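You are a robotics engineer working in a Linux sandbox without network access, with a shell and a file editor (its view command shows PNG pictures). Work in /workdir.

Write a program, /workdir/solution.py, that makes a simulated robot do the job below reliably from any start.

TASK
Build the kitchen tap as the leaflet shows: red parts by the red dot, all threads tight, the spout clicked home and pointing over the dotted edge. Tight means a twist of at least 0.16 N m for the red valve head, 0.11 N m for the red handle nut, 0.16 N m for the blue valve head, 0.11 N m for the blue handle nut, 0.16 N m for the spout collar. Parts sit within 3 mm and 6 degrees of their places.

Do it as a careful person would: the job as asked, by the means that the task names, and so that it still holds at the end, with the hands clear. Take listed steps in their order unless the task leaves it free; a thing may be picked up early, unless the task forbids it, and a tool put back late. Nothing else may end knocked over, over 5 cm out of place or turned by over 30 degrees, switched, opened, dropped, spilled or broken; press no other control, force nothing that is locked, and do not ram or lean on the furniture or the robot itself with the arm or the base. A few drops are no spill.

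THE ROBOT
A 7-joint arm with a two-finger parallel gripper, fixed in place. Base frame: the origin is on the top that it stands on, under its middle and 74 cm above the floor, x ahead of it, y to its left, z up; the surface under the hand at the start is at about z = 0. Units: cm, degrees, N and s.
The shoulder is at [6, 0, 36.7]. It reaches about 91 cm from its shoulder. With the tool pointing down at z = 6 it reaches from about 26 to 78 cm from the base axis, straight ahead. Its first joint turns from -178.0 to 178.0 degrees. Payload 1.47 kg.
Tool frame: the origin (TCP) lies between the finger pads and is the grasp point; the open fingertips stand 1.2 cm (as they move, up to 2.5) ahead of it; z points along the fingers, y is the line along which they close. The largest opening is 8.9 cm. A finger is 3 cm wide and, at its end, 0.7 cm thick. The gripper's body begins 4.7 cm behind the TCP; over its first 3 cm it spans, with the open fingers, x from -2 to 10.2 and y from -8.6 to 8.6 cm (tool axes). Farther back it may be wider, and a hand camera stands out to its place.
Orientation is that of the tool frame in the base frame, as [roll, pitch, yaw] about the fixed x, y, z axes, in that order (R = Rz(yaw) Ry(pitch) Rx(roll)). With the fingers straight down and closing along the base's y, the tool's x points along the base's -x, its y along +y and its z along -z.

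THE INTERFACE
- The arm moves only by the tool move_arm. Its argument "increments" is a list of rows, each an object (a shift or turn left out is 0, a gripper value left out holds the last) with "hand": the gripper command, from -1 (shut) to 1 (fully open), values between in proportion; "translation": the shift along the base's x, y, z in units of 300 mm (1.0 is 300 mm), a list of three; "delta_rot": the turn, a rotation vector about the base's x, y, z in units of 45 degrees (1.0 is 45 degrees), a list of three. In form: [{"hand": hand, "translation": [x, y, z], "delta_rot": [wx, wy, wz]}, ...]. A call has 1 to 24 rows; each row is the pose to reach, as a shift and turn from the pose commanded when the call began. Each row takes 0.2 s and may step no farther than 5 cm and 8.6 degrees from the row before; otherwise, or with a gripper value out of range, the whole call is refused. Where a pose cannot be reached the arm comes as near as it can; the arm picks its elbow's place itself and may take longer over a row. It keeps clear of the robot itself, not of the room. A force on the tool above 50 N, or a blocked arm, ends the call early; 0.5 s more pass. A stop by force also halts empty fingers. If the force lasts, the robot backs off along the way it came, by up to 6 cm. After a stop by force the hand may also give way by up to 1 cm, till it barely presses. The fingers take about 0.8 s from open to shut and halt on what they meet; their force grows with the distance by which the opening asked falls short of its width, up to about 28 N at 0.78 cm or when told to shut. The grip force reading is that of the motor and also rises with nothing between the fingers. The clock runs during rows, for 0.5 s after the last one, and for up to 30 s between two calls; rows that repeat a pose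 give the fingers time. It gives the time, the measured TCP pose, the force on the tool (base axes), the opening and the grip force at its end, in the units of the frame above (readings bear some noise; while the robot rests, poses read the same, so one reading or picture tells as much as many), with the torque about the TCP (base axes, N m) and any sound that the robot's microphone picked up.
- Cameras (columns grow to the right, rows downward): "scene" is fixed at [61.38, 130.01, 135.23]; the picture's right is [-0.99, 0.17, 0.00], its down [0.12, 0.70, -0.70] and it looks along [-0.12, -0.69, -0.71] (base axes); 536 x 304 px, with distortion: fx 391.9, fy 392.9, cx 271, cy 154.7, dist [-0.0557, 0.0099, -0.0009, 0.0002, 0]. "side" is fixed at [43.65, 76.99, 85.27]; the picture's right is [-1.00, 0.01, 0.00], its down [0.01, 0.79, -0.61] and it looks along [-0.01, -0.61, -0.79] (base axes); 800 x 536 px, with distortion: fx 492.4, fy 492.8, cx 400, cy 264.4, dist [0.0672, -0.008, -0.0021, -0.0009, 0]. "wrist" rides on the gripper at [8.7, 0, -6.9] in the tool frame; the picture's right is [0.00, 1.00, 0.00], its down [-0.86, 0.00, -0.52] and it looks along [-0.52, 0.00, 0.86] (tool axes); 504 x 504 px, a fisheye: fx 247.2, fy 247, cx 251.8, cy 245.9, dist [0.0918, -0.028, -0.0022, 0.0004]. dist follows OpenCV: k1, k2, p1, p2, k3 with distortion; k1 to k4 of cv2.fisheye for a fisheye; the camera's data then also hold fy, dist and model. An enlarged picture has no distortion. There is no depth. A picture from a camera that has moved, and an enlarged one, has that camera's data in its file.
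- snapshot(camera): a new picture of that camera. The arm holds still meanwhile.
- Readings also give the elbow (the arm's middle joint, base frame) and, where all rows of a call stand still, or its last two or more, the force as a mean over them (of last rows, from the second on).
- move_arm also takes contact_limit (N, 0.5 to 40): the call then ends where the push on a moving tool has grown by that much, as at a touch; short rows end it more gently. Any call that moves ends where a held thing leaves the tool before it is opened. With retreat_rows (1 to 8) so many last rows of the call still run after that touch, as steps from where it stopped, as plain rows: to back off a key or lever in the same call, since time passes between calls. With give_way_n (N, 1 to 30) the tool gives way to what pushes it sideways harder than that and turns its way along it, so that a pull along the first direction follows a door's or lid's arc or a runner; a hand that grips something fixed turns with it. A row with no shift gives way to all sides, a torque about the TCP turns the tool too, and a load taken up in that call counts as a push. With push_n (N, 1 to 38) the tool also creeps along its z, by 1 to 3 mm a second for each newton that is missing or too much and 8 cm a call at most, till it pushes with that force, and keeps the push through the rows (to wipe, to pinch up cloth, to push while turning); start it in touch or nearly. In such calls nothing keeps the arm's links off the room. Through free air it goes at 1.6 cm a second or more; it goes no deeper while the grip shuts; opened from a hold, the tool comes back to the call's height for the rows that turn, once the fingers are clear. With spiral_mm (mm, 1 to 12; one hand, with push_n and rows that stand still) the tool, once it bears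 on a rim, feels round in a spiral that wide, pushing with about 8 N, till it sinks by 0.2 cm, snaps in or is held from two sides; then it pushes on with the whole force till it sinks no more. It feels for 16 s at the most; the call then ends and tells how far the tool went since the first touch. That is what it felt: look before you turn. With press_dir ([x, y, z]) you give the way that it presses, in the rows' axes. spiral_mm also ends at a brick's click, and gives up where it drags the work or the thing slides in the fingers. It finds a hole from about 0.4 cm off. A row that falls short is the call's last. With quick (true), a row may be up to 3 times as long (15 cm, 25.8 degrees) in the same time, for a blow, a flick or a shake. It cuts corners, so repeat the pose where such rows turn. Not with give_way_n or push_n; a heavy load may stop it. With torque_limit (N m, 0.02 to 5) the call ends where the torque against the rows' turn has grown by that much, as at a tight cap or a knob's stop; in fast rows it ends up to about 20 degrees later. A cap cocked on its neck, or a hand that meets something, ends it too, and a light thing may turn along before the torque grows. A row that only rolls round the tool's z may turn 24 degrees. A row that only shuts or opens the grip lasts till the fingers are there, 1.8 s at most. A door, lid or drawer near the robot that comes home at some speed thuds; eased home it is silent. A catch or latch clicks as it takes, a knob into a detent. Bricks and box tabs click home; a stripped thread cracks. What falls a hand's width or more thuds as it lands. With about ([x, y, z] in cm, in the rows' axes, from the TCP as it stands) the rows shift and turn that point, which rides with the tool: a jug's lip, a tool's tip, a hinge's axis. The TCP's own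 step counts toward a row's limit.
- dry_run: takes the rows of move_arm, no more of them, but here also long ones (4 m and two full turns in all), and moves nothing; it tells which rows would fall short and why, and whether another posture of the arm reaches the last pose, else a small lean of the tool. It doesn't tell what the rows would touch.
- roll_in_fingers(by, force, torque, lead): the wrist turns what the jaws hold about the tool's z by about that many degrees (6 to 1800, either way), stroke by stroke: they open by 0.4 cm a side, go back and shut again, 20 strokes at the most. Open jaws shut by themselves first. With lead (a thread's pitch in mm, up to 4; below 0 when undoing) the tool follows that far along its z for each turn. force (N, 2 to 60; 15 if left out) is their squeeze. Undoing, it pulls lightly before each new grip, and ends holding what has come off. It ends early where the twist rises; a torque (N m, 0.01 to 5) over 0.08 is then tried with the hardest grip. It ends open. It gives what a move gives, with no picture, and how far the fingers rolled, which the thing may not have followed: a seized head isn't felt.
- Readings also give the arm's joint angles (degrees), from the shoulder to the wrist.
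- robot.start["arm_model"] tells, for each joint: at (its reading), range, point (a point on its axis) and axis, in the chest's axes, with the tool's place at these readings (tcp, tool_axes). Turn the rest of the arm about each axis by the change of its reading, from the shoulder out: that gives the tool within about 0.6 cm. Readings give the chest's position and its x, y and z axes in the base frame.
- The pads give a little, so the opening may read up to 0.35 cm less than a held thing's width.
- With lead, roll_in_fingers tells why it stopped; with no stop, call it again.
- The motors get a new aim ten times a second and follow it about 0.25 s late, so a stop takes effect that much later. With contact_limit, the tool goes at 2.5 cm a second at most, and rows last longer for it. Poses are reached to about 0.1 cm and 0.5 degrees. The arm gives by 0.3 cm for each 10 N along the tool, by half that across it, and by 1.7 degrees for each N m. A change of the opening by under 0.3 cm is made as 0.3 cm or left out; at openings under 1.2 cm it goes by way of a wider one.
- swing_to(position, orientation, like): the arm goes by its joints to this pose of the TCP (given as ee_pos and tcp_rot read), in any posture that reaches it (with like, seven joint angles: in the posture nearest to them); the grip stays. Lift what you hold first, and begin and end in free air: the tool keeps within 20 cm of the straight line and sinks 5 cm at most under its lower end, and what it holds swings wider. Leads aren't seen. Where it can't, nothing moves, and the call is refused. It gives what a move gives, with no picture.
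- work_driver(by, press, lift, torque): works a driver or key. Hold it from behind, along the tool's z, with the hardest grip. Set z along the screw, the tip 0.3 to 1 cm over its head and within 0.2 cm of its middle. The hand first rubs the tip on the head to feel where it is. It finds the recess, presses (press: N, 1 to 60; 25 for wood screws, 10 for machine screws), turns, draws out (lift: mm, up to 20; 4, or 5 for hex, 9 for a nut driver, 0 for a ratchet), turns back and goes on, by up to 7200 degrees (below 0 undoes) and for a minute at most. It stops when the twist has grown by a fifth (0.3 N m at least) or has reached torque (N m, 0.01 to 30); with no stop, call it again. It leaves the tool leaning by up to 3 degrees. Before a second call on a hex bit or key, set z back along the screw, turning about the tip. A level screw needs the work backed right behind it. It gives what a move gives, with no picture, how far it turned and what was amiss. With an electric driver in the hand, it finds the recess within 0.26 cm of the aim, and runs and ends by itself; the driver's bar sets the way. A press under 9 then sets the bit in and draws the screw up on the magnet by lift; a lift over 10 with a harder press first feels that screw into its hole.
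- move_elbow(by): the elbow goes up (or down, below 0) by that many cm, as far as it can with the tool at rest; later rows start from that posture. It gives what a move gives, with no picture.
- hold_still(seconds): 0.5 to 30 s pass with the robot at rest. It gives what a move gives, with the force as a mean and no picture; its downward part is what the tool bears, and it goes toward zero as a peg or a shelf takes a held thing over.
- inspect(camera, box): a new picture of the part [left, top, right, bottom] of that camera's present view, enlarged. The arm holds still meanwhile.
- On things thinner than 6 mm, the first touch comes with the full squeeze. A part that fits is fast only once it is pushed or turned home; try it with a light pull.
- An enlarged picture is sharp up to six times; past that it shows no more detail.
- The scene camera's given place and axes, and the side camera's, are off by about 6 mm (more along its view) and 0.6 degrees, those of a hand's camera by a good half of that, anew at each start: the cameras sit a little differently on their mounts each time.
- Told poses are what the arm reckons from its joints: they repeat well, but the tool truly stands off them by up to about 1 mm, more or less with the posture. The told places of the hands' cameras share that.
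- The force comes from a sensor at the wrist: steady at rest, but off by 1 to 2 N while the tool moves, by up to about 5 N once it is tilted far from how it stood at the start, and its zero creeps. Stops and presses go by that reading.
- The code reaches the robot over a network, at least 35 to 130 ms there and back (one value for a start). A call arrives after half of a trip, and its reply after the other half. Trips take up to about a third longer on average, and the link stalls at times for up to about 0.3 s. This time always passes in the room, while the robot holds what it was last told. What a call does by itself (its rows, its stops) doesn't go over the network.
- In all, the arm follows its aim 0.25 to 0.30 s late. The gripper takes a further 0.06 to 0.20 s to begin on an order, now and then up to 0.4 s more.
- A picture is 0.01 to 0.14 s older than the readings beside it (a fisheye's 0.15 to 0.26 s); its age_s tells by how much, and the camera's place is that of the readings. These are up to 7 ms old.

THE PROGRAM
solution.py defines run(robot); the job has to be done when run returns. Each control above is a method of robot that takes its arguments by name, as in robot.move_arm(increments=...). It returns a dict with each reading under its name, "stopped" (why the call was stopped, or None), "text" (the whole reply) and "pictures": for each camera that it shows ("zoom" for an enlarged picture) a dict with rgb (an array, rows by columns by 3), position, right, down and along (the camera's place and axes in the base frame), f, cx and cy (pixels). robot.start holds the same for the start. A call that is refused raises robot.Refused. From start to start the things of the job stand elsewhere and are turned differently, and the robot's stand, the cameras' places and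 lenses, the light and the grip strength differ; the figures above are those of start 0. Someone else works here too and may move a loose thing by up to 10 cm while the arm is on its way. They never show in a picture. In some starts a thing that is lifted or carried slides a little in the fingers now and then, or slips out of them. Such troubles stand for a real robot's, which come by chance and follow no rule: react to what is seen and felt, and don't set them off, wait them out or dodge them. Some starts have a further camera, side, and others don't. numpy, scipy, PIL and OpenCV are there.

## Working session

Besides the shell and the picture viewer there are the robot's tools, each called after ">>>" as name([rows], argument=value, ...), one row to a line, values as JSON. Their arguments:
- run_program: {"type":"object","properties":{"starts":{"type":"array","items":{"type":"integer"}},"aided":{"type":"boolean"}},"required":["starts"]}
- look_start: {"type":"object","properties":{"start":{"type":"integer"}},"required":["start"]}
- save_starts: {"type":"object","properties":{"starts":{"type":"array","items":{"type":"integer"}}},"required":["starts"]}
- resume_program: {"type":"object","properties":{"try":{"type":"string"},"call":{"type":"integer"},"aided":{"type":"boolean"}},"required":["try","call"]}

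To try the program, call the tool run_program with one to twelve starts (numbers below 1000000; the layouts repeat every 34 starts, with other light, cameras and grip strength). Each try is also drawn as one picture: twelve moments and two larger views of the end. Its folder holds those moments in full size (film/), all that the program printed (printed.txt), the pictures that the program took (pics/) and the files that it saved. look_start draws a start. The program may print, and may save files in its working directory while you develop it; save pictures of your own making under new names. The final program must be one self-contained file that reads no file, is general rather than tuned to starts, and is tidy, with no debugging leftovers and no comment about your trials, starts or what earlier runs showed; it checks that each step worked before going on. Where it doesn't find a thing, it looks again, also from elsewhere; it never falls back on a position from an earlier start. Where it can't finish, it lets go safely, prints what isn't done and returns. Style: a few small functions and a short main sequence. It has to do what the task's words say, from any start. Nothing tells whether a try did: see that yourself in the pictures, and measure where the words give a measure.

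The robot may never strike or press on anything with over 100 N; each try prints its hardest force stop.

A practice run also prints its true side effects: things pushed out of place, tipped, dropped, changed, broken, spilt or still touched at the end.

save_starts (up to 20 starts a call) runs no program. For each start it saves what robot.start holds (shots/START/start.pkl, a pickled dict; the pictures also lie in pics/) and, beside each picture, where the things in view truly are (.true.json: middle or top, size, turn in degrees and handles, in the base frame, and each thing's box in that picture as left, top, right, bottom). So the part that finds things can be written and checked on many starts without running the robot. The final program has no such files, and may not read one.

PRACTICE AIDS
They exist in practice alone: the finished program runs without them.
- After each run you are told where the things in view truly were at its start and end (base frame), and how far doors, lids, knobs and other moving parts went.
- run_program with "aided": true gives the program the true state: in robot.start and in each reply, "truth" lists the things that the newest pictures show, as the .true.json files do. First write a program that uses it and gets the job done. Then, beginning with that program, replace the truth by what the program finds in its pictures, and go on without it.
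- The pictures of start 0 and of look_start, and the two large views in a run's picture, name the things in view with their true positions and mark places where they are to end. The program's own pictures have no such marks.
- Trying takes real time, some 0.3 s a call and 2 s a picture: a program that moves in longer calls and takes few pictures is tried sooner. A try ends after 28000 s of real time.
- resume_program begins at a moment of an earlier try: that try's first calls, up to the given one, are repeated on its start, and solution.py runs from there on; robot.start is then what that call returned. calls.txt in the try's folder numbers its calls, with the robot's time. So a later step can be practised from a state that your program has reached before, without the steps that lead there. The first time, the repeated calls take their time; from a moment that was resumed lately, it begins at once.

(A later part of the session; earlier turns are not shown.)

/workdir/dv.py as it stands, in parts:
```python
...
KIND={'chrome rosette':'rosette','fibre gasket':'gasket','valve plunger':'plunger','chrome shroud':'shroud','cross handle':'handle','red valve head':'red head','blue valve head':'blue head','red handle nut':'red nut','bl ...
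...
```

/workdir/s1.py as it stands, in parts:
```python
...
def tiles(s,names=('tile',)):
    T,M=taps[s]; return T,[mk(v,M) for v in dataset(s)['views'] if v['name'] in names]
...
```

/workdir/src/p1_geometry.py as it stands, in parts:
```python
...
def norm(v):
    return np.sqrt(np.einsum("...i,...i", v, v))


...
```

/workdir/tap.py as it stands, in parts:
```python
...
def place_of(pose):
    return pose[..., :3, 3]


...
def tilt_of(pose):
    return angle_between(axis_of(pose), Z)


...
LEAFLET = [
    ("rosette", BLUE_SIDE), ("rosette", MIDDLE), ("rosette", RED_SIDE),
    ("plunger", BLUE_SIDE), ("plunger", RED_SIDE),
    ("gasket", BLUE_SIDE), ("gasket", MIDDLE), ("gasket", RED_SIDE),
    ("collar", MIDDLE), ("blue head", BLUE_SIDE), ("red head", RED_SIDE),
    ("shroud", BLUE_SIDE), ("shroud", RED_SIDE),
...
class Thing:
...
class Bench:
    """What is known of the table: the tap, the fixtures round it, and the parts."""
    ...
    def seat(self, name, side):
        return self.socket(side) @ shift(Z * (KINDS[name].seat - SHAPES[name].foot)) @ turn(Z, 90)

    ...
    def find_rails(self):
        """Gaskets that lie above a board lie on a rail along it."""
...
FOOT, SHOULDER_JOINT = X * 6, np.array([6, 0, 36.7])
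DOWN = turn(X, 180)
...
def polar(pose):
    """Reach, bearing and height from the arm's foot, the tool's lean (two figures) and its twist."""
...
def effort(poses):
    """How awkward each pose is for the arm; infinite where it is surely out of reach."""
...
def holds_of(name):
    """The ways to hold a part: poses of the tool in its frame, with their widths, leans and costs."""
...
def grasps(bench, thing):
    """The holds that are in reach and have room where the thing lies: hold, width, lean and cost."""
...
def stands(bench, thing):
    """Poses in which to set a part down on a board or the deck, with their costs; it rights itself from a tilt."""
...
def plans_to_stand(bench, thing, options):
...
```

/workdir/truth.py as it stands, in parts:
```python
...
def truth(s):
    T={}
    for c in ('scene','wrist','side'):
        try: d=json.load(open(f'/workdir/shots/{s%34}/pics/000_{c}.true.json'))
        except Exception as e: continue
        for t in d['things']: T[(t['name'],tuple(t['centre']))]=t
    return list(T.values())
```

```bash
cd /workdir; cat s11.py; cat s7.py; cat dv.py; cat dbg.py; cat truth.py
```

```text
from s1 import *
import tap
class FakeArm:
    def can_follow(s,*a): return True
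for s in map(int,sys.argv[1:]):
    T,V=tiles(s); b=Bench(T); tr=truth(s)
    ob=pickle.load(open(f'bench{s}.pkl','rb'))
    if not ob.boards: continue
    b.boards,b.floors,b.fixtures=ob.boards,ob.floors[:3],ob.fixtures; b.loose=[Thing(t.name,t.pose) for t in ob.loose]; b.rails=b.find_rails()
    for name,side in LEAFLET:
        c=[t for t in b.loose if t.name==name]
        if not c: b.fitted.append(Thing(name,b.seat(name,side))); continue
        t=c[0]
        if tilt_of(t.pose)<(35 if 'nut' in name else 12):
            t.pose=aligned(t.pose,Z); fl=b.floor_heights(place_of(t.pose)[None])[0]
            if name!='spout': t.pose[2,3]=fl+rise_of(name,0)
        msg=''; t0=time.time()
        for k in range(3):
            try: p=plan_for(FakeArm(),b,t,side)
            except Trouble as e: msg+=' NOPLAN'; break
            g=t.pose@p.hold; lean=angle_between(axis_of(p.hold),-Z)
            if lean>1 or not p.onto_tap: msg+=f' [{"tap" if p.onto_tap else "stand"} tilt {tilt_of(t.pose):.0f} lean {lean:.0f} pick {polar(g)[[0,3,4,5]].round()} put {polar(p.goal@p.hold)[[0,3,4,5]].round()} rest {tilt_of(p.goal):.0f} at {local(T,place_of(p.goal)).round()}]'
            if p.onto_tap: break
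            t.pose=aligned(p.goal,Z) if tilt_of(p.goal)<50 else p.goal
            t.pose[2,3]=b.floor_heights(place_of(t.pose)[None])[0]+rise_of(name,tilt_of(t.pose))
        if msg or time.time()-t0>3: print(s,name,msg,round(time.time()-t0,1))
        b.loose.remove(t); b.fitted.append(Thing(name,b.seat(name,side)))
from s1 import *
import faulthandler; faulthandler.dump_traceback_later(40*len(sys.argv)*4,exit=True)
for s in map(int,sys.argv[1:]):
    T,V=tiles(s); tr=truth(s); t0=time.time(); b=Bench(T); print('START',s,end=' ',flush=True)
    ok=b.add_fixtures(V); t1=time.time(); b.list_parts(V); b.add_rail()
    left=list(b.loose[1:]); ev=[]
    for t in tr:
        k=KIND[t['name']]; m=[x for x in left if x.name==k and norm(place_of(x.pose)-t['centre'])<1]
        if m and abs(tilt_of(m[0].pose)-t['tilt'])>20: print('   tilt',k,t['tilt'],round(tilt_of(m[0].pose)))
        if m: left.remove(m[0]); ev.append(evidence(m[0]))
        else: print('   MISS',k,local(T,np.array(t['centre'])),t['tilt'],len(views_of(np.array(t['centre']),V)),[(g.name,round(evidence(g),2)) for g in b.guesses if norm(place_of(g.pose)-t['centre'])<2.5][:5])
    rest=[evidence(g) for g in b.guesses if all(norm(place_of(g.pose-x.pose))>4 for x in b.loose)]
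    print('   ',ok,'extra',[(x.name,local(T,place_of(x.pose)).round(),round(float(evidence(x)),2)) for x in left],'low',np.sort(ev)[:3],'false',np.sort(rest)[::-1][:2],round(t1-t0),round(time.time()-t1))
    pickle.dump(b,open(f'bench{s}.pkl','wb'))
"dev helpers"
import sys,glob,re,pickle,time; sys.path.insert(0,'/workdir')
from tap import *
from mont import mont
from truth import truth
np.set_printoptions(precision=2,suppress=True,linewidth=190)
KIND={'chrome rosette':'rosette','fibre gasket':'gasket','valve plunger':'plunger','chrome shroud':'shroud','cross handle':'handle','red valve head':'red head','blue valve head':'blue head','red handle nut':'red nut','blue handle nut':'blue nut','spout collar':'collar'}
def dataset(s): return pickle.load(open(glob.glob(f'/workdir/runs/00[68]_start{s}/views.pkl')[0],'rb'))
STARTS=[0,1,2,4,5,7,10,11,13,14,16,18,23,25,27,31]
def mk(v,mount=np.eye(4),z=1.0):
    A=np.array([v['right'],v['down'],v['along']]).T; d=A@[(252-v['cx'])/v['f'],(252-v['cy'])/v['f'],1]
    hand=()
    if 'R' in v:
        P=shift(v['p']); P[:3,:3]=v['R']; b=hand_balls(8.9); b=b[b[:,2]>-7]; hand=np.column_stack([carry(P,b[:,:3]),b[:,3]])
    return View(v,(z-v['position'][2])/d[2],mount,hand)
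def overlay(view,items,crop=None,size=400,gamma=.7):
    im=(255*(view.rgb[...,::-1]/255.)**gamma).astype(np.uint8); o=np.zeros(2); k=size/im.shape[1]
    if crop is not None:
        c=view.project(np.array(crop[0],float)); h=crop[1]/local(view.pose,np.array(crop[0],float))[2]*view.f; k=size/(2*h); o=c-h
    im=cv2.warpAffine(im,np.array([[k,0,-o[0]*k],[0,k,-o[1]*k]]),(size,size),flags=cv2.INTER_CUBIC)
    for sh,pose in items:
        sh=SHAPES[sh] if isinstance(sh,str) else sh
        p,_,w=sh.outline(local(pose,view.eye))
        for u in (view.project(carry(pose,p[::2]))-o)*k:
            if abs(u).max()<3000: cv2.circle(im,(int(u[0]*16),int(u[1]*16)),10,(0,255,0),-1,cv2.LINE_AA,4)
    return im
def tpose(t): return shift(t['centre'])@turn(Z,t['yaw'])@turn(Y,t['tilt'])
def mount(s):
    x=np.load(f'/workdir/cal{s}.npy'); return shift(x[:3])@turn(np.degrees(x[3:6]))
def parfit(make,x0,views,spans,free=None):
    "make(x)->(shape,pose); fits x by edges"
    x=np.array(x0,float); logs=[v.logs() for v in views]
    from scipy.spatial import cKDTree
    for span in spans:
        sh,pose=make(x); J=[];r=[];W=[]
        alt=[make(x+0.02*np.eye(len(x))[k]) for k in range(len(x))]
        for v,L in zip(views,logs):
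            p,a,w,o,c=edges_in(v,sh,pose,span)
            if len(p)==0: continue
            cols=[]
            for s2,p2 in alt:
                q=carry(p2,s2.outline(local(p2,v.eye))[0]); d,i=cKDTree(q).query(p)
                cols.append(np.clip(((q[i]-p)*a).sum(1)/0.02,-2,2)*(d<.15))
            J.append(np.array(cols).T); r.append(o); W.append(w*c)
        J=np.vstack(J);r=np.hstack(r);W=np.hstack(W); st=np.zeros(len(x))
        for _ in range(5):
            T=J.T*W/(1+((r-J@st)/(span/3))**2); st=np.linalg.solve(T@J+.02*np.eye(len(x)),T@r)
        x+=st
    return x
def loadpic(f,M=np.eye(4),z=3):
    import json
    j=json.load(open(f[:-4]+'.json')); j['rgb']=cv2.imread(f)[...,::-1].copy(); j['position']=np.array(j['position']); return mk(j,M,z)
def devarm(robot,M):
    if 'wrist' not in (robot.start.get('pictures') or {}):
        r=robot.hold_still(seconds=.5); r['pictures']=robot.snapshot(camera='wrist')['pictures']; robot.start=r
    a=Arm(robot); a.mount=M; return a
_log=None
def say(*x):
    global _log
    if _log is None: _log=open('log.txt','w')
    print(*x,file=_log,flush=True)
def extra(r): return ' '.join(l for l in r['text'].split('\n') if not re.match(r'(clock|ee_pos|tcp_rot|force|torque|opening|grasp_force|joint|elbow|chest|mean|stopped in)',l))[:300]
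def shapefit(make,x0,groups,spans):
    "groups: [(pose,views)], all poses fitted along with the shape's figures"
    from scipy.spatial import cKDTree
    x=np.array(x0,float); poses=[g[0] for g in groups]; n=len(x)
    for span in spans:
        sh=make(x); alt=[make(x+0.01*np.eye(n)[k]) for k in range(n)]; J=[];r=[];W=[]
        for gi,(_,views) in enumerate(groups):
            pose=poses[gi]
            for v in views:
                p,a,w,o,c=edges_in(v,sh,pose,span)
                if len(p)==0: continue
                B=np.zeros((len(p),n+6*len(groups)))
                for k,s2 in enumerate(alt):
                    q=carry(pose,s2.outline(local(pose,v.eye))[0]); d,i=cKDTree(q).query(p); B[:,k]=np.clip(((q[i]-p)*a).sum(1)/0.01,-2,2)*(d<.04)
                B[:,n+6*gi:n+6*gi+6]=np.hstack([a,np.radians(np.cross(p-place_of(pose),a))*10])
                J.append(B); r.append(o); W.append(w*c)
        J=np.vstack(J);r=np.hstack(r);W=np.hstack(W); st=np.zeros(J.shape[1])
        for _ in range(5):
            T=J.T*W/(1+((r-J@st)/(span/3))**2); st=np.linalg.solve(T@J+.02*np.eye(len(st)),T@r)
        x+=st[:n]; poses=[shift(st[n+6*g:n+6*g+3])@turned(P,10*st[n+6*g+3:n+6*g+6]) for g,P in enumerate(poses)]
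    return x,poses
def profile_view(v,P,h,rmax=2,k=130,gamma=.55,shape=None):
    ax=axis_of(P); e=unit(np.cross(ax,v.eye-place_of(P))); foot=place_of(P)-ax*h/2
    hs=np.arange(-.5,h+.5,1/k); rs=np.arange(-rmax,rmax,1/k)
    im=cv2.remap(v.rgb,np.float32(v.project(foot+hs[None,:,None]*ax+rs[:,None,None]*e)),None,1); im=(255*(im[...,::-1]/255.)**gamma).astype(np.uint8).copy()
    for a in np.arange(0,h+.5,.5): cv2.putText(im,f'{a:g}',(int((a+.5)*k)-5,24),0,.4,(0,255,255)); cv2.line(im,(int((a+.5)*k),0),(int((a+.5)*k),10),(0,255,255))
    if shape is not None:
        for s in(-1,1): cv2.polylines(im,[np.int32([((p[1]+h/2+.5)*k,(s*p[0]+rmax)*k) for p in shape.profile])],False,(0,255,0))
    return im
"development logging; lines that use it are stripped from the final program"
import re,os,sys,time,pickle,numpy as np,cv2
np.set_printoptions(precision=2,suppress=True,linewidth=250,legacy='1.25')
LIVE='/runs/' in os.getcwd(); T0=time.time(); clock=[0]; count=[0]
def say(*x):
    x=[round(float(v),2) if isinstance(v,(float,np.floating)) else v for v in x]
    if LIVE:
        with open('log.txt','a') as f: print(*x,file=f)
    elif os.environ.get('SAY'): print(*x)
def extra(r): return ' '.join(l for l in r['text'].split('\n') if not re.match(r'(clock|ee_pos|tcp_rot|force|torque|opening|grasp_force|joint|elbow|chest|mean|stopped in)',l))[:200]
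def draw(view,shape,pose,size=300):
    im=(255*(view.rgb[...,::-1]/255.)**.8).astype(np.uint8); k=size/im.shape[1]; im=cv2.resize(im,(size,size),interpolation=cv2.INTER_AREA)
    p=shape.outline((view.eye-pose[:3,3])@pose[:3,:3])[0]
    for u in (view.project(p[::3]@pose[:3,:3].T+pose[:3,3])+.5)*k-.5:
        if abs(u).max()<3000: cv2.circle(im,(int(u[0]*16),int(u[1]*16)),9,(0,255,0),-1,cv2.LINE_AA,4)
    return im
def keep(views,thing,tag=''):
    if not LIVE: return
    SH=sys._getframe(1).f_globals['SHAPES']; os.makedirs('k',exist_ok=True)
    for v in views:
        im=draw(v,SH[thing.name],thing.pose); cv2.putText(im,f'{count[0]} {tag} {thing.name} {thing.score:.2f}',(2,12),0,.45,(0,0,255)); cv2.imwrite(f'k/{count[0]:03d}.jpg',im)
        pickle.dump(dict(name=thing.name,pose=thing.pose,tag=tag,v=dict(pose=v.pose,f=v.f,centre=v.centre,pixel=v.pixel,jpg=cv2.imencode('.png',v.rgb)[1],clear=np.packbits(v.clear))),open(f'k/{count[0]:03d}.pkl','wb')); count[0]+=1
    say('   [k',count[0]-1,']')
def keep_views(views,bench):
    if LIVE: pickle.dump((bench.tap,[dict(pose=v.pose,f=v.f,centre=v.centre,pixel=v.pixel,jpg=cv2.imencode('.png',v.rgb)[1],clear=np.packbits(v.clear)) for v in views]),open(f'survey{bench.surveys}.pkl','wb'))
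def state(arm,bench,tag):
    "what a resumed run needs"
    say('==',tag,'clock',arm.reply['clock'],'real',int(time.time()-T0))
    if LIVE:
        os.makedirs('st',exist_ok=True); d=dict(bench.__dict__); d.pop('guesses',0)
        for k in('loose','fitted'): d[k]=[t.__dict__ for t in d[k]]
        pickle.dump(dict(bench=d,mount=arm.mount,aim=arm.aim,asked=arm.asked,clock=arm.reply['clock']),open(f"st/{arm.reply['clock']:07.1f}.pkl",'wb'))
import json,pickle,numpy as np
def truth(s):
    T={}
    for c in ('scene','wrist','side'):
        try: d=json.load(open(f'/workdir/shots/{s%34}/pics/000_{c}.true.json'))
        except Exception as e: continue
        for t in d['things']: T[(t['name'],tuple(t['centre']))]=t
    return list(T.values())
```

View /workdir/start0/pics/000_side.png

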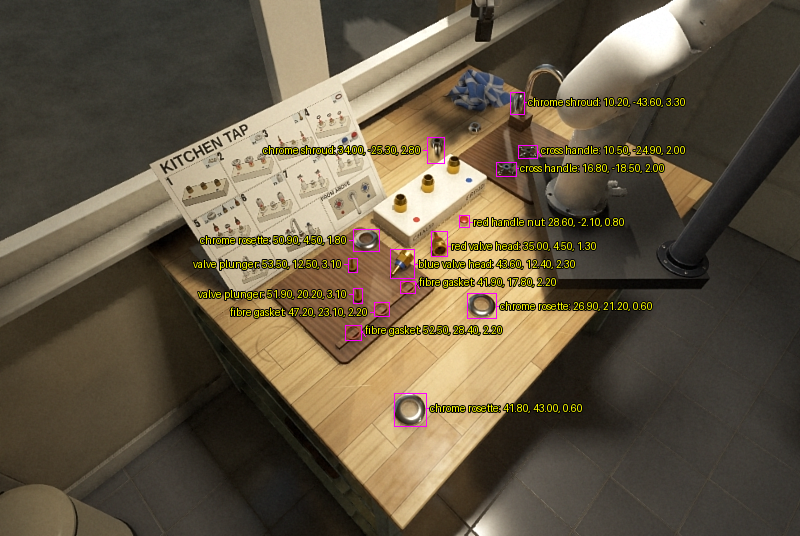

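```bash
cd /workdir; cat s1.py | head -30; cat > s12.py <<'E'
from s1 import *
import tap
s=int(sys.argv[1]); name=sys.argv[2]
T,V=tiles(s); b=Bench(T); tr=truth(s)
ob=pickle.load(open(f'bench{s}.pkl','rb'))
b.boards,b.floors,b.fixtures=ob.boards,ob.floors[:3],ob.fixtures; b.loose=[Thing(t.name,t.pose) for t in ob.loose]; b.rails=b.find_rails()
for n,side in LEAFLET:
    if n==name: break
    c=[t for t in b.loose if t.name==n]
    if c: b.loose.remove(c[0])
    b.fitted.append(Thing(n,b.seat(n,side)))
for t in [t for t in b.loose if t.name==name]:
    print(t.name,place_of(t.pose),tilt_of(t.pose),polar(t.pose@DOWN)[:2],[ (x['centre'],x['tilt']) for x in tr if KIND[x['name']]==name])
    holds,widths,leans,costs=holds_of(name); poses=t.pose@holds
    c=costs+effort(poses); print('reach',np.isfinite(c).sum(),len(c))
    g=grasps(b,t); print('grasps',len(g),collections.Counter(int(x[2]) for x in g))
    if g:
        print('stands',stands(b,t))
        print(len(list(plans_to_stand(b,t,g))))
E
./py s12.py 0 "red head"; ./py s12.py 0 "blue head"; ./py s12.py 11 gasket; ./py s12.py 11 collar
```

```text
from dv import *
taps=pickle.load(open('taps.pkl','rb'))
def tiles(s,names=('tile',)):
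    T,M=taps[s]; return T,[mk(v,M) for v in dataset(s)['views'] if v['name'] in names]
def body_crop(im,T,k=6):
    # to body frame picture
    us=np.arange(-60,60,1/k); vs=np.arange(-32,46,1/k)
    p=carry(T,np.stack([*np.meshgrid(us,vs),np.zeros((len(vs),len(us)))],-1))
    return cv2.remap(im,np.float32((p[...,:2]-MAP_CORNER)/MAP_CELL),None,cv2.INTER_LINEAR)
if __name__=='__main__':
  out=[]
  for s in (0,5,11,25):
    T,V=tiles(s); t=time.time()
    tot=np.zeros((800,800,3),np.float32); n=np.zeros((800,800),np.float32); busy=[]
    for v in V:
        im,sh=top_view(v,v.logs(),1.2); tot+=im*sh[...,None]; n+=sh
    im=np.uint8(np.clip(np.exp(tot/np.maximum(n,1)[...,None]),0,255))
    out.append(body_crop(im[...,::-1].copy(),T)); print(s,len(V),time.time()-t,[round(v.pixel,3) for v in V])
  mont(out,'t.png',2)
red head [35.02  4.58  1.08] 97.16753975300696 [29.38  8.98] [([35.0, 4.5, 1.3], 98)]
reach 2234 9888
grasps 156 Counter({94: 23, -94: 23, 102: 21, -102: 21, 110: 12, -110: 12, 86: 11, -86: 10, 118: 6, -118: 6, 78: 5, 126: 2, -126: 2, 134: 1, -134: 1})
stands (array([[ 46.86,  10.87,   1.2 ],
       [ 48.99,   8.76,   1.2 ],
       [ 51.13,   6.65,   1.2 ],
       [ 48.97,  13.01,   1.2 ],
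       [ 51.1 ,  10.9 ,   1.2 ],
       [ 53.24,   8.79,   1.2 ],
       [ 51.08,  15.14,   1.2 ],
       [ 53.21,  13.03,   1.2 ],
       [ 55.35,  10.92,   1.2 ],
       [ 24.15, -24.96,   1.2 ],
       [ 53.19,  17.27,   1.2 ],
       [ 55.32,  15.16,   1.2 ],
       [ 57.46,  13.05,   1.2 ],
       [ 44.73,  12.98,   1.2 ],
       [ 22.04, -27.09,   1.2 ],
       [ 55.3 ,  19.4 ,   1.2 ]]), array([1.18, 1.19, 1.24, 1.37, 1.38, 1.42, 1.56, 1.57, 1.6 , 1.74, 1.76, 1.76, 1.79, 1.87, 1.93, 1.95]), array([ 0,  7, 14]))
0
blue head [43.58 12.51  2.23] 106.05845152048514 [39.6  18.42] [([43.6, 12.4, 2.3], 106)]
reach 2200 9888
grasps 448 Counter({-102: 33, -110: 33, 102: 33, 110: 33, -118: 29, 118: 29, -94: 27, 94: 27, -86: 21, 86: 21, -126: 20, 126: 20, -78: 17, 78: 17, -70: 14, 70: 14, 62: 13, -62: 10, 54: 10, 46: 10, -134: 9, 134: 8})
stands (array([[46.86, 10.87,  1.2 ],
       [48.99,  8.76,  1.2 ],
       [48.97, 13.01,  1.2 ],
       [51.13,  6.65,  1.2 ],
       [51.1 , 10.9 ,  1.2 ],
       [53.24,  8.79,  1.2 ],
       [51.08, 15.14,  1.2 ],
       [53.21, 13.03,  1.2 ],
       [55.35, 10.92,  1.2 ],
       [53.19, 17.27,  1.2 ],
       [55.32, 15.16,  1.2 ],
       [57.46, 13.05,  1.2 ],
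       [44.73, 12.98,  1.2 ],
       [55.3 , 19.4 ,  1.2 ],
       [57.43, 17.29,  1.2 ],
       [59.57, 15.18,  1.2 ]]), array([0.86, 0.93, 1.01, 1.02, 1.06, 1.14, 1.19, 1.23, 1.29, 1.38, 1.4 , 1.46, 1.49, 1.57, 1.59, 1.64]), array([ 0,  7, 14]))
0
gasket [16.9  -0.18  2.16] 8.531932265633802 [10.9  -0.96] [([17.0, 7.2, 2.2], 0), ([17.0, -0.3, 2.2], 0), ([17.0, -7.8, 2.2], 0)]
reach 3094 9888
grasps 0 Counter()
gasket [16.93  7.34  2.13] 6.105296656892153 [13.17 33.88] [([17.0, 7.2, 2.2], 0), ([17.0, -0.3, 2.2], 0), ([17.0, -7.8, 2.2], 0)]
reach 3124 9888
grasps 0 Counter()
gasket [16.98 -7.66  2.03] 9.38330954096164 [ 13.38 -34.89] [([17.0, 7.2, 2.2], 0), ([17.0, -0.3, 2.2], 0), ([17.0, -7.8, 2.2], 0)]
reach 2591 9888
grasps 0 Counter()
collar [ 25.46 -72.51   2.74] 93.69288854853436 [ 75.08 -74.98] []
reach 1136 9888
grasps 0 Counter()
```

```bash
cd /workdir; cat mont.py; cat > s13.py <<'E'
from dv import *
for s in range(34):
    print(s,[(KIND[t['name']][:6],tuple(np.round(t['centre'],1).tolist()),t['tilt']) for t in truth(s) if norm((np.array(t['centre'])-FOOT)[:2])<21 or norm((np.array(t['centre'])-FOOT)[:2])>70])
E
./py s13.py; ls shots/11/pics shots/16/pics shots/20/pics
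```

```text
import sys, cv2, numpy as np
def mont(files, out, cols=2, w=None):
    ims=[cv2.imread(f) if isinstance(f,str) else f for f in files]
    if w: ims=[cv2.resize(i,(w,int(i.shape[0]*w/i.shape[1])),interpolation=cv2.INTER_AREA if w<i.shape[1] else cv2.INTER_CUBIC) for i in ims]
    H=max(i.shape[0] for i in ims);W=max(i.shape[1] for i in ims)
    rows=(len(ims)+cols-1)//cols
    M=np.zeros((rows*H,cols*W,3),np.uint8)
    for k,i in enumerate(ims): M[k//cols*H:k//cols*H+i.shape[0],k%cols*W:k%cols*W+i.shape[1]]=i
    cv2.imwrite(out,M)
if __name__=='__main__':
    mont(sys.argv[4:],sys.argv[1],int(sys.argv[2]),int(sys.argv[3]) or None)
0 [('blue n', (6.4, -18.0, 2.0), 0)]
1 [('rosett', (31.8, 67.2, 0.6), 0), ('handle', (25.0, -1.2, 2.0), 0), ('blue n', (17.3, -8.2, 2.0), 0)]
2 [('handle', (25.0, -6.2, 2.0), 0), ('blue n', (17.3, -13.2, 2.0), 0)]
3 [('blue n', (4.3, -19.7, 2.0), 0)]
4 [('handle', (25.0, -1.2, 2.0), 0), ('blue n', (17.3, -8.2, 2.0), 0)]
5 [('rosett', (23.3, 6.4, 0.6), 0)]
6 [('handle', (25.0, -1.2, 2.0), 0), ('blue n', (17.3, -8.2, 2.0), 0)]
7 [('rosett', (70.3, 32.1, 0.6), 0), ('handle', (20.4, -15.0, 2.0), 0), ('red he', (65.8, 37.9, 1.3), 98), ('blue n', (10.0, -14.5, 2.0), 0)]
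8 [('blue n', (6.4, -18.0, 2.0), 0)]
9 [('rosett', (74.4, 22.3, 0.6), 0), ('blue n', (6.4, -18.0, 2.0), 0)]
10 [('rosett', (4.2, 70.1, 0.6), 0), ('handle', (25.1, 5.7, 2.0), 0), ('handle', (24.9, -3.3, 2.0), 0), ('blue n', (17.2, -1.1, 2.0), 0)]
11 [('gasket', (17.0, 7.2, 2.2), 0), ('gasket', (17.0, -0.3, 2.2), 0), ('gasket', (17.0, -7.8, 2.2), 0), ('shroud', (41.5, -63.1, 2.8), 0), ('plunge', (23.7, -0.1, 3.1), 0), ('red nu', (20.4, -76.6, 0.8), 0)]
12 [('rosett', (0.9, 71.5, 0.6), 0), ('handle', (25.0, 8.8, 2.0), 0), ('handle', (25.0, -0.2, 2.0), 0), ('red he', (26.4, 77.1, 1.3), 98), ('blue n', (17.3, 1.8, 2.0), 0)]
13 [('rosett', (70.7, 35.1, 1.8), 0), ('gasket', (66.0, 42.8, 2.2), 0), ('rosett', (73.2, 47.0, 1.2), 13), ('shroud', (9.4, -19.9, 2.8), 0), ('blue n', (20.6, -3.9, 2.0), 0)]
14 []
15 [('handle', (25.0, -1.2, 2.0), 0), ('red he', (33.1, 66.4, 1.1), 106), ('blue n', (17.3, -8.2, 2.0), 0)]
16 [('gasket', (17.0, 7.2, 2.2), 0), ('gasket', (17.0, -0.3, 2.2), 0), ('gasket', (17.0, -7.8, 2.2), 0), ('plunge', (26.7, 1.5, 3.1), 0), ('plunge', (21.0, 2.1, 3.1), 0), ('red nu', (35.3, -64.0, 2.0), 0)]
17 [('handle', (25.0, -6.2, 2.0), 0), ('blue n', (17.3, -13.2, 2.0), 0)]
18 [('rosett', (33.7, 69.1, 1.8), 0), ('handle', (25.0, 8.8, 2.0), 0), ('handle', (25.0, -0.2, 2.0), 0), ('red he', (15.6, 79.0, 1.3), 98), ('blue n', (17.3, 1.8, 2.0), 0)]
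19 [('rosett', (26.1, 71.7, 1.8), 0), ('rosett', (35.5, 68.6, 1.8), 0), ('handle', (25.3, 7.8, 2.0), 0), ('handle', (25.4, -1.2, 2.0), 0), ('red he', (15.9, 78.2, 1.3), 98), ('blue n', (17.7, 0.8, 2.0), 0)]
20 [('gasket', (17.0, 7.2, 2.2), 0), ('gasket', (17.0, -0.3, 2.2), 0), ('gasket', (17.0, -7.8, 2.2), 0), ('plunge', (25.1, -4.8, 3.1), 0), ('plunge', (21.1, -0.9, 3.1), 0)]
21 [('red nu', (21.2, 7.5, 0.8), 0)]
22 [('rosett', (32.6, 72.2, 1.8), 0), ('handle', (25.0, 8.8, 2.0), 0), ('handle', (25.0, -0.2, 2.0), 0), ('blue n', (17.3, 1.8, 2.0), 0)]
23 [('rosett', (75.3, -31.7, 1.2), 13), ('rosett', (73.3, -20.9, 1.4), 18), ('blue n', (1.8, -17.3, 2.0), 0)]
24 [('red nu', (23.9, -3.4, 0.8), 0), ('blue n', (6.4, -18.0, 2.0), 0)]
25 [('rosett', (72.5, 24.0, 1.6), 23), ('handle', (20.4, -15.0, 2.0), 0), ('blue n', (10.0, -14.5, 2.0), 0)]
26 [('rosett', (35.6, 70.6, 1.8), 0), ('handle', (25.0, 8.8, 2.0), 0), ('handle', (25.0, -0.2, 2.0), 0), ('red he', (8.9, 75.2, 1.3), 98), ('blue n', (17.3, 1.8, 2.0), 0)]
27 [('gasket', (66.6, 42.6, 2.2), 0), ('blue n', (20.6, -3.9, 2.0), 0)]
28 [('red he', (73.4, 30.0, 1.3), 98), ('blue n', (9.5, -15.6, 2.0), 0)]
29 [('blue n', (6.4, -18.0, 2.0), 0)]
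30 [('rosett', (31.1, 72.1, 1.8), 0), ('handle', (25.0, 8.8, 2.0), 0), ('handle', (25.0, -0.2, 2.0), 0), ('red he', (16.2, 76.4, 1.3), 98), ('blue n', (17.3, 1.8, 2.0), 0)]
31 [('rosett', (77.7, -14.3, 0.6), 0), ('blue n', (1.6, -18.0, 2.0), 0)]
32 []
33 [('handle', (25.0, -6.2, 2.0), 0), ('blue n', (17.3, -13.2, 2.0), 0)]
shots/11/pics:
000_scene.json
000_scene.png
000_scene.true.json
000_side.json
000_side.png
000_side.true.json
000_wrist.json
000_wrist.png
000_wrist.true.json

shots/16/pics:
000_scene.json
000_scene.png
000_scene.true.json
000_side.json
000_side.png
000_side.true.json
000_wrist.json
000_wrist.png
000_wrist.true.json

shots/20/pics:
000_scene.json
000_scene.png
000_scene.true.json
000_side.json
000_side.png
000_side.true.json
000_wrist.json
000_wrist.png
000_wrist.true.json
```

```bash
cd /workdir; python3 mont.py t.png 2 700 shots/11/pics/000_side.png shots/11/pics/000_wrist.png $(ls shots/12/pics/000_side.png shots/12/pics/000_scene.png 2>/dev/null | tail -1) shots/12/pics/000_wrist.png; python3 - <<'E'
import pickle,pprint
d=pickle.load(open('/workdir/shots/0/start.pkl','rb'))
pprint.pprint(d['arm_model'],compact=True,width=200)
E
```

```text
{'at': [-56.11, -29.21, 5.16, 140.86, 2.65, 68.23, 127.29],
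 'axis': [[0.0, 0.0, 1.0], [0.8301, 0.5576, 0.0], [-0.2721, 0.4051, 0.8728], [0.7829, 0.6205, -0.0439], [0.5642, -0.738, -0.3702], [0.7942, 0.6076, -0.001], [-0.0004, -0.0012, -1.0]],
 'point': [[6.0, 0.0, 0.0], [6.0, 0.0, 0.0], [-1.97, 11.87, 25.58], [0.96, 8.34, 28.13], [22.32, -18.99, 22.64], [22.32, -18.99, 22.64], [26.93, -25.03, 12.95]],
 'range': [[-175.0, 175.0], [-116.0, 118.0], [-175.0, 175.0], [-3.0, 181.0], [-175.0, 175.0], [-95.0, 178.0], [-175.0, 175.0]],
 'slides': [False, False, False, False, False, False, False],
 'tcp': [26.93, -25.05, -2.03],
 'tool_axes': [[-1.0, -0.0023, 0.0004], [-0.0023, 1.0, -0.0011], [-0.0004, -0.0012, -1.0]]}
```

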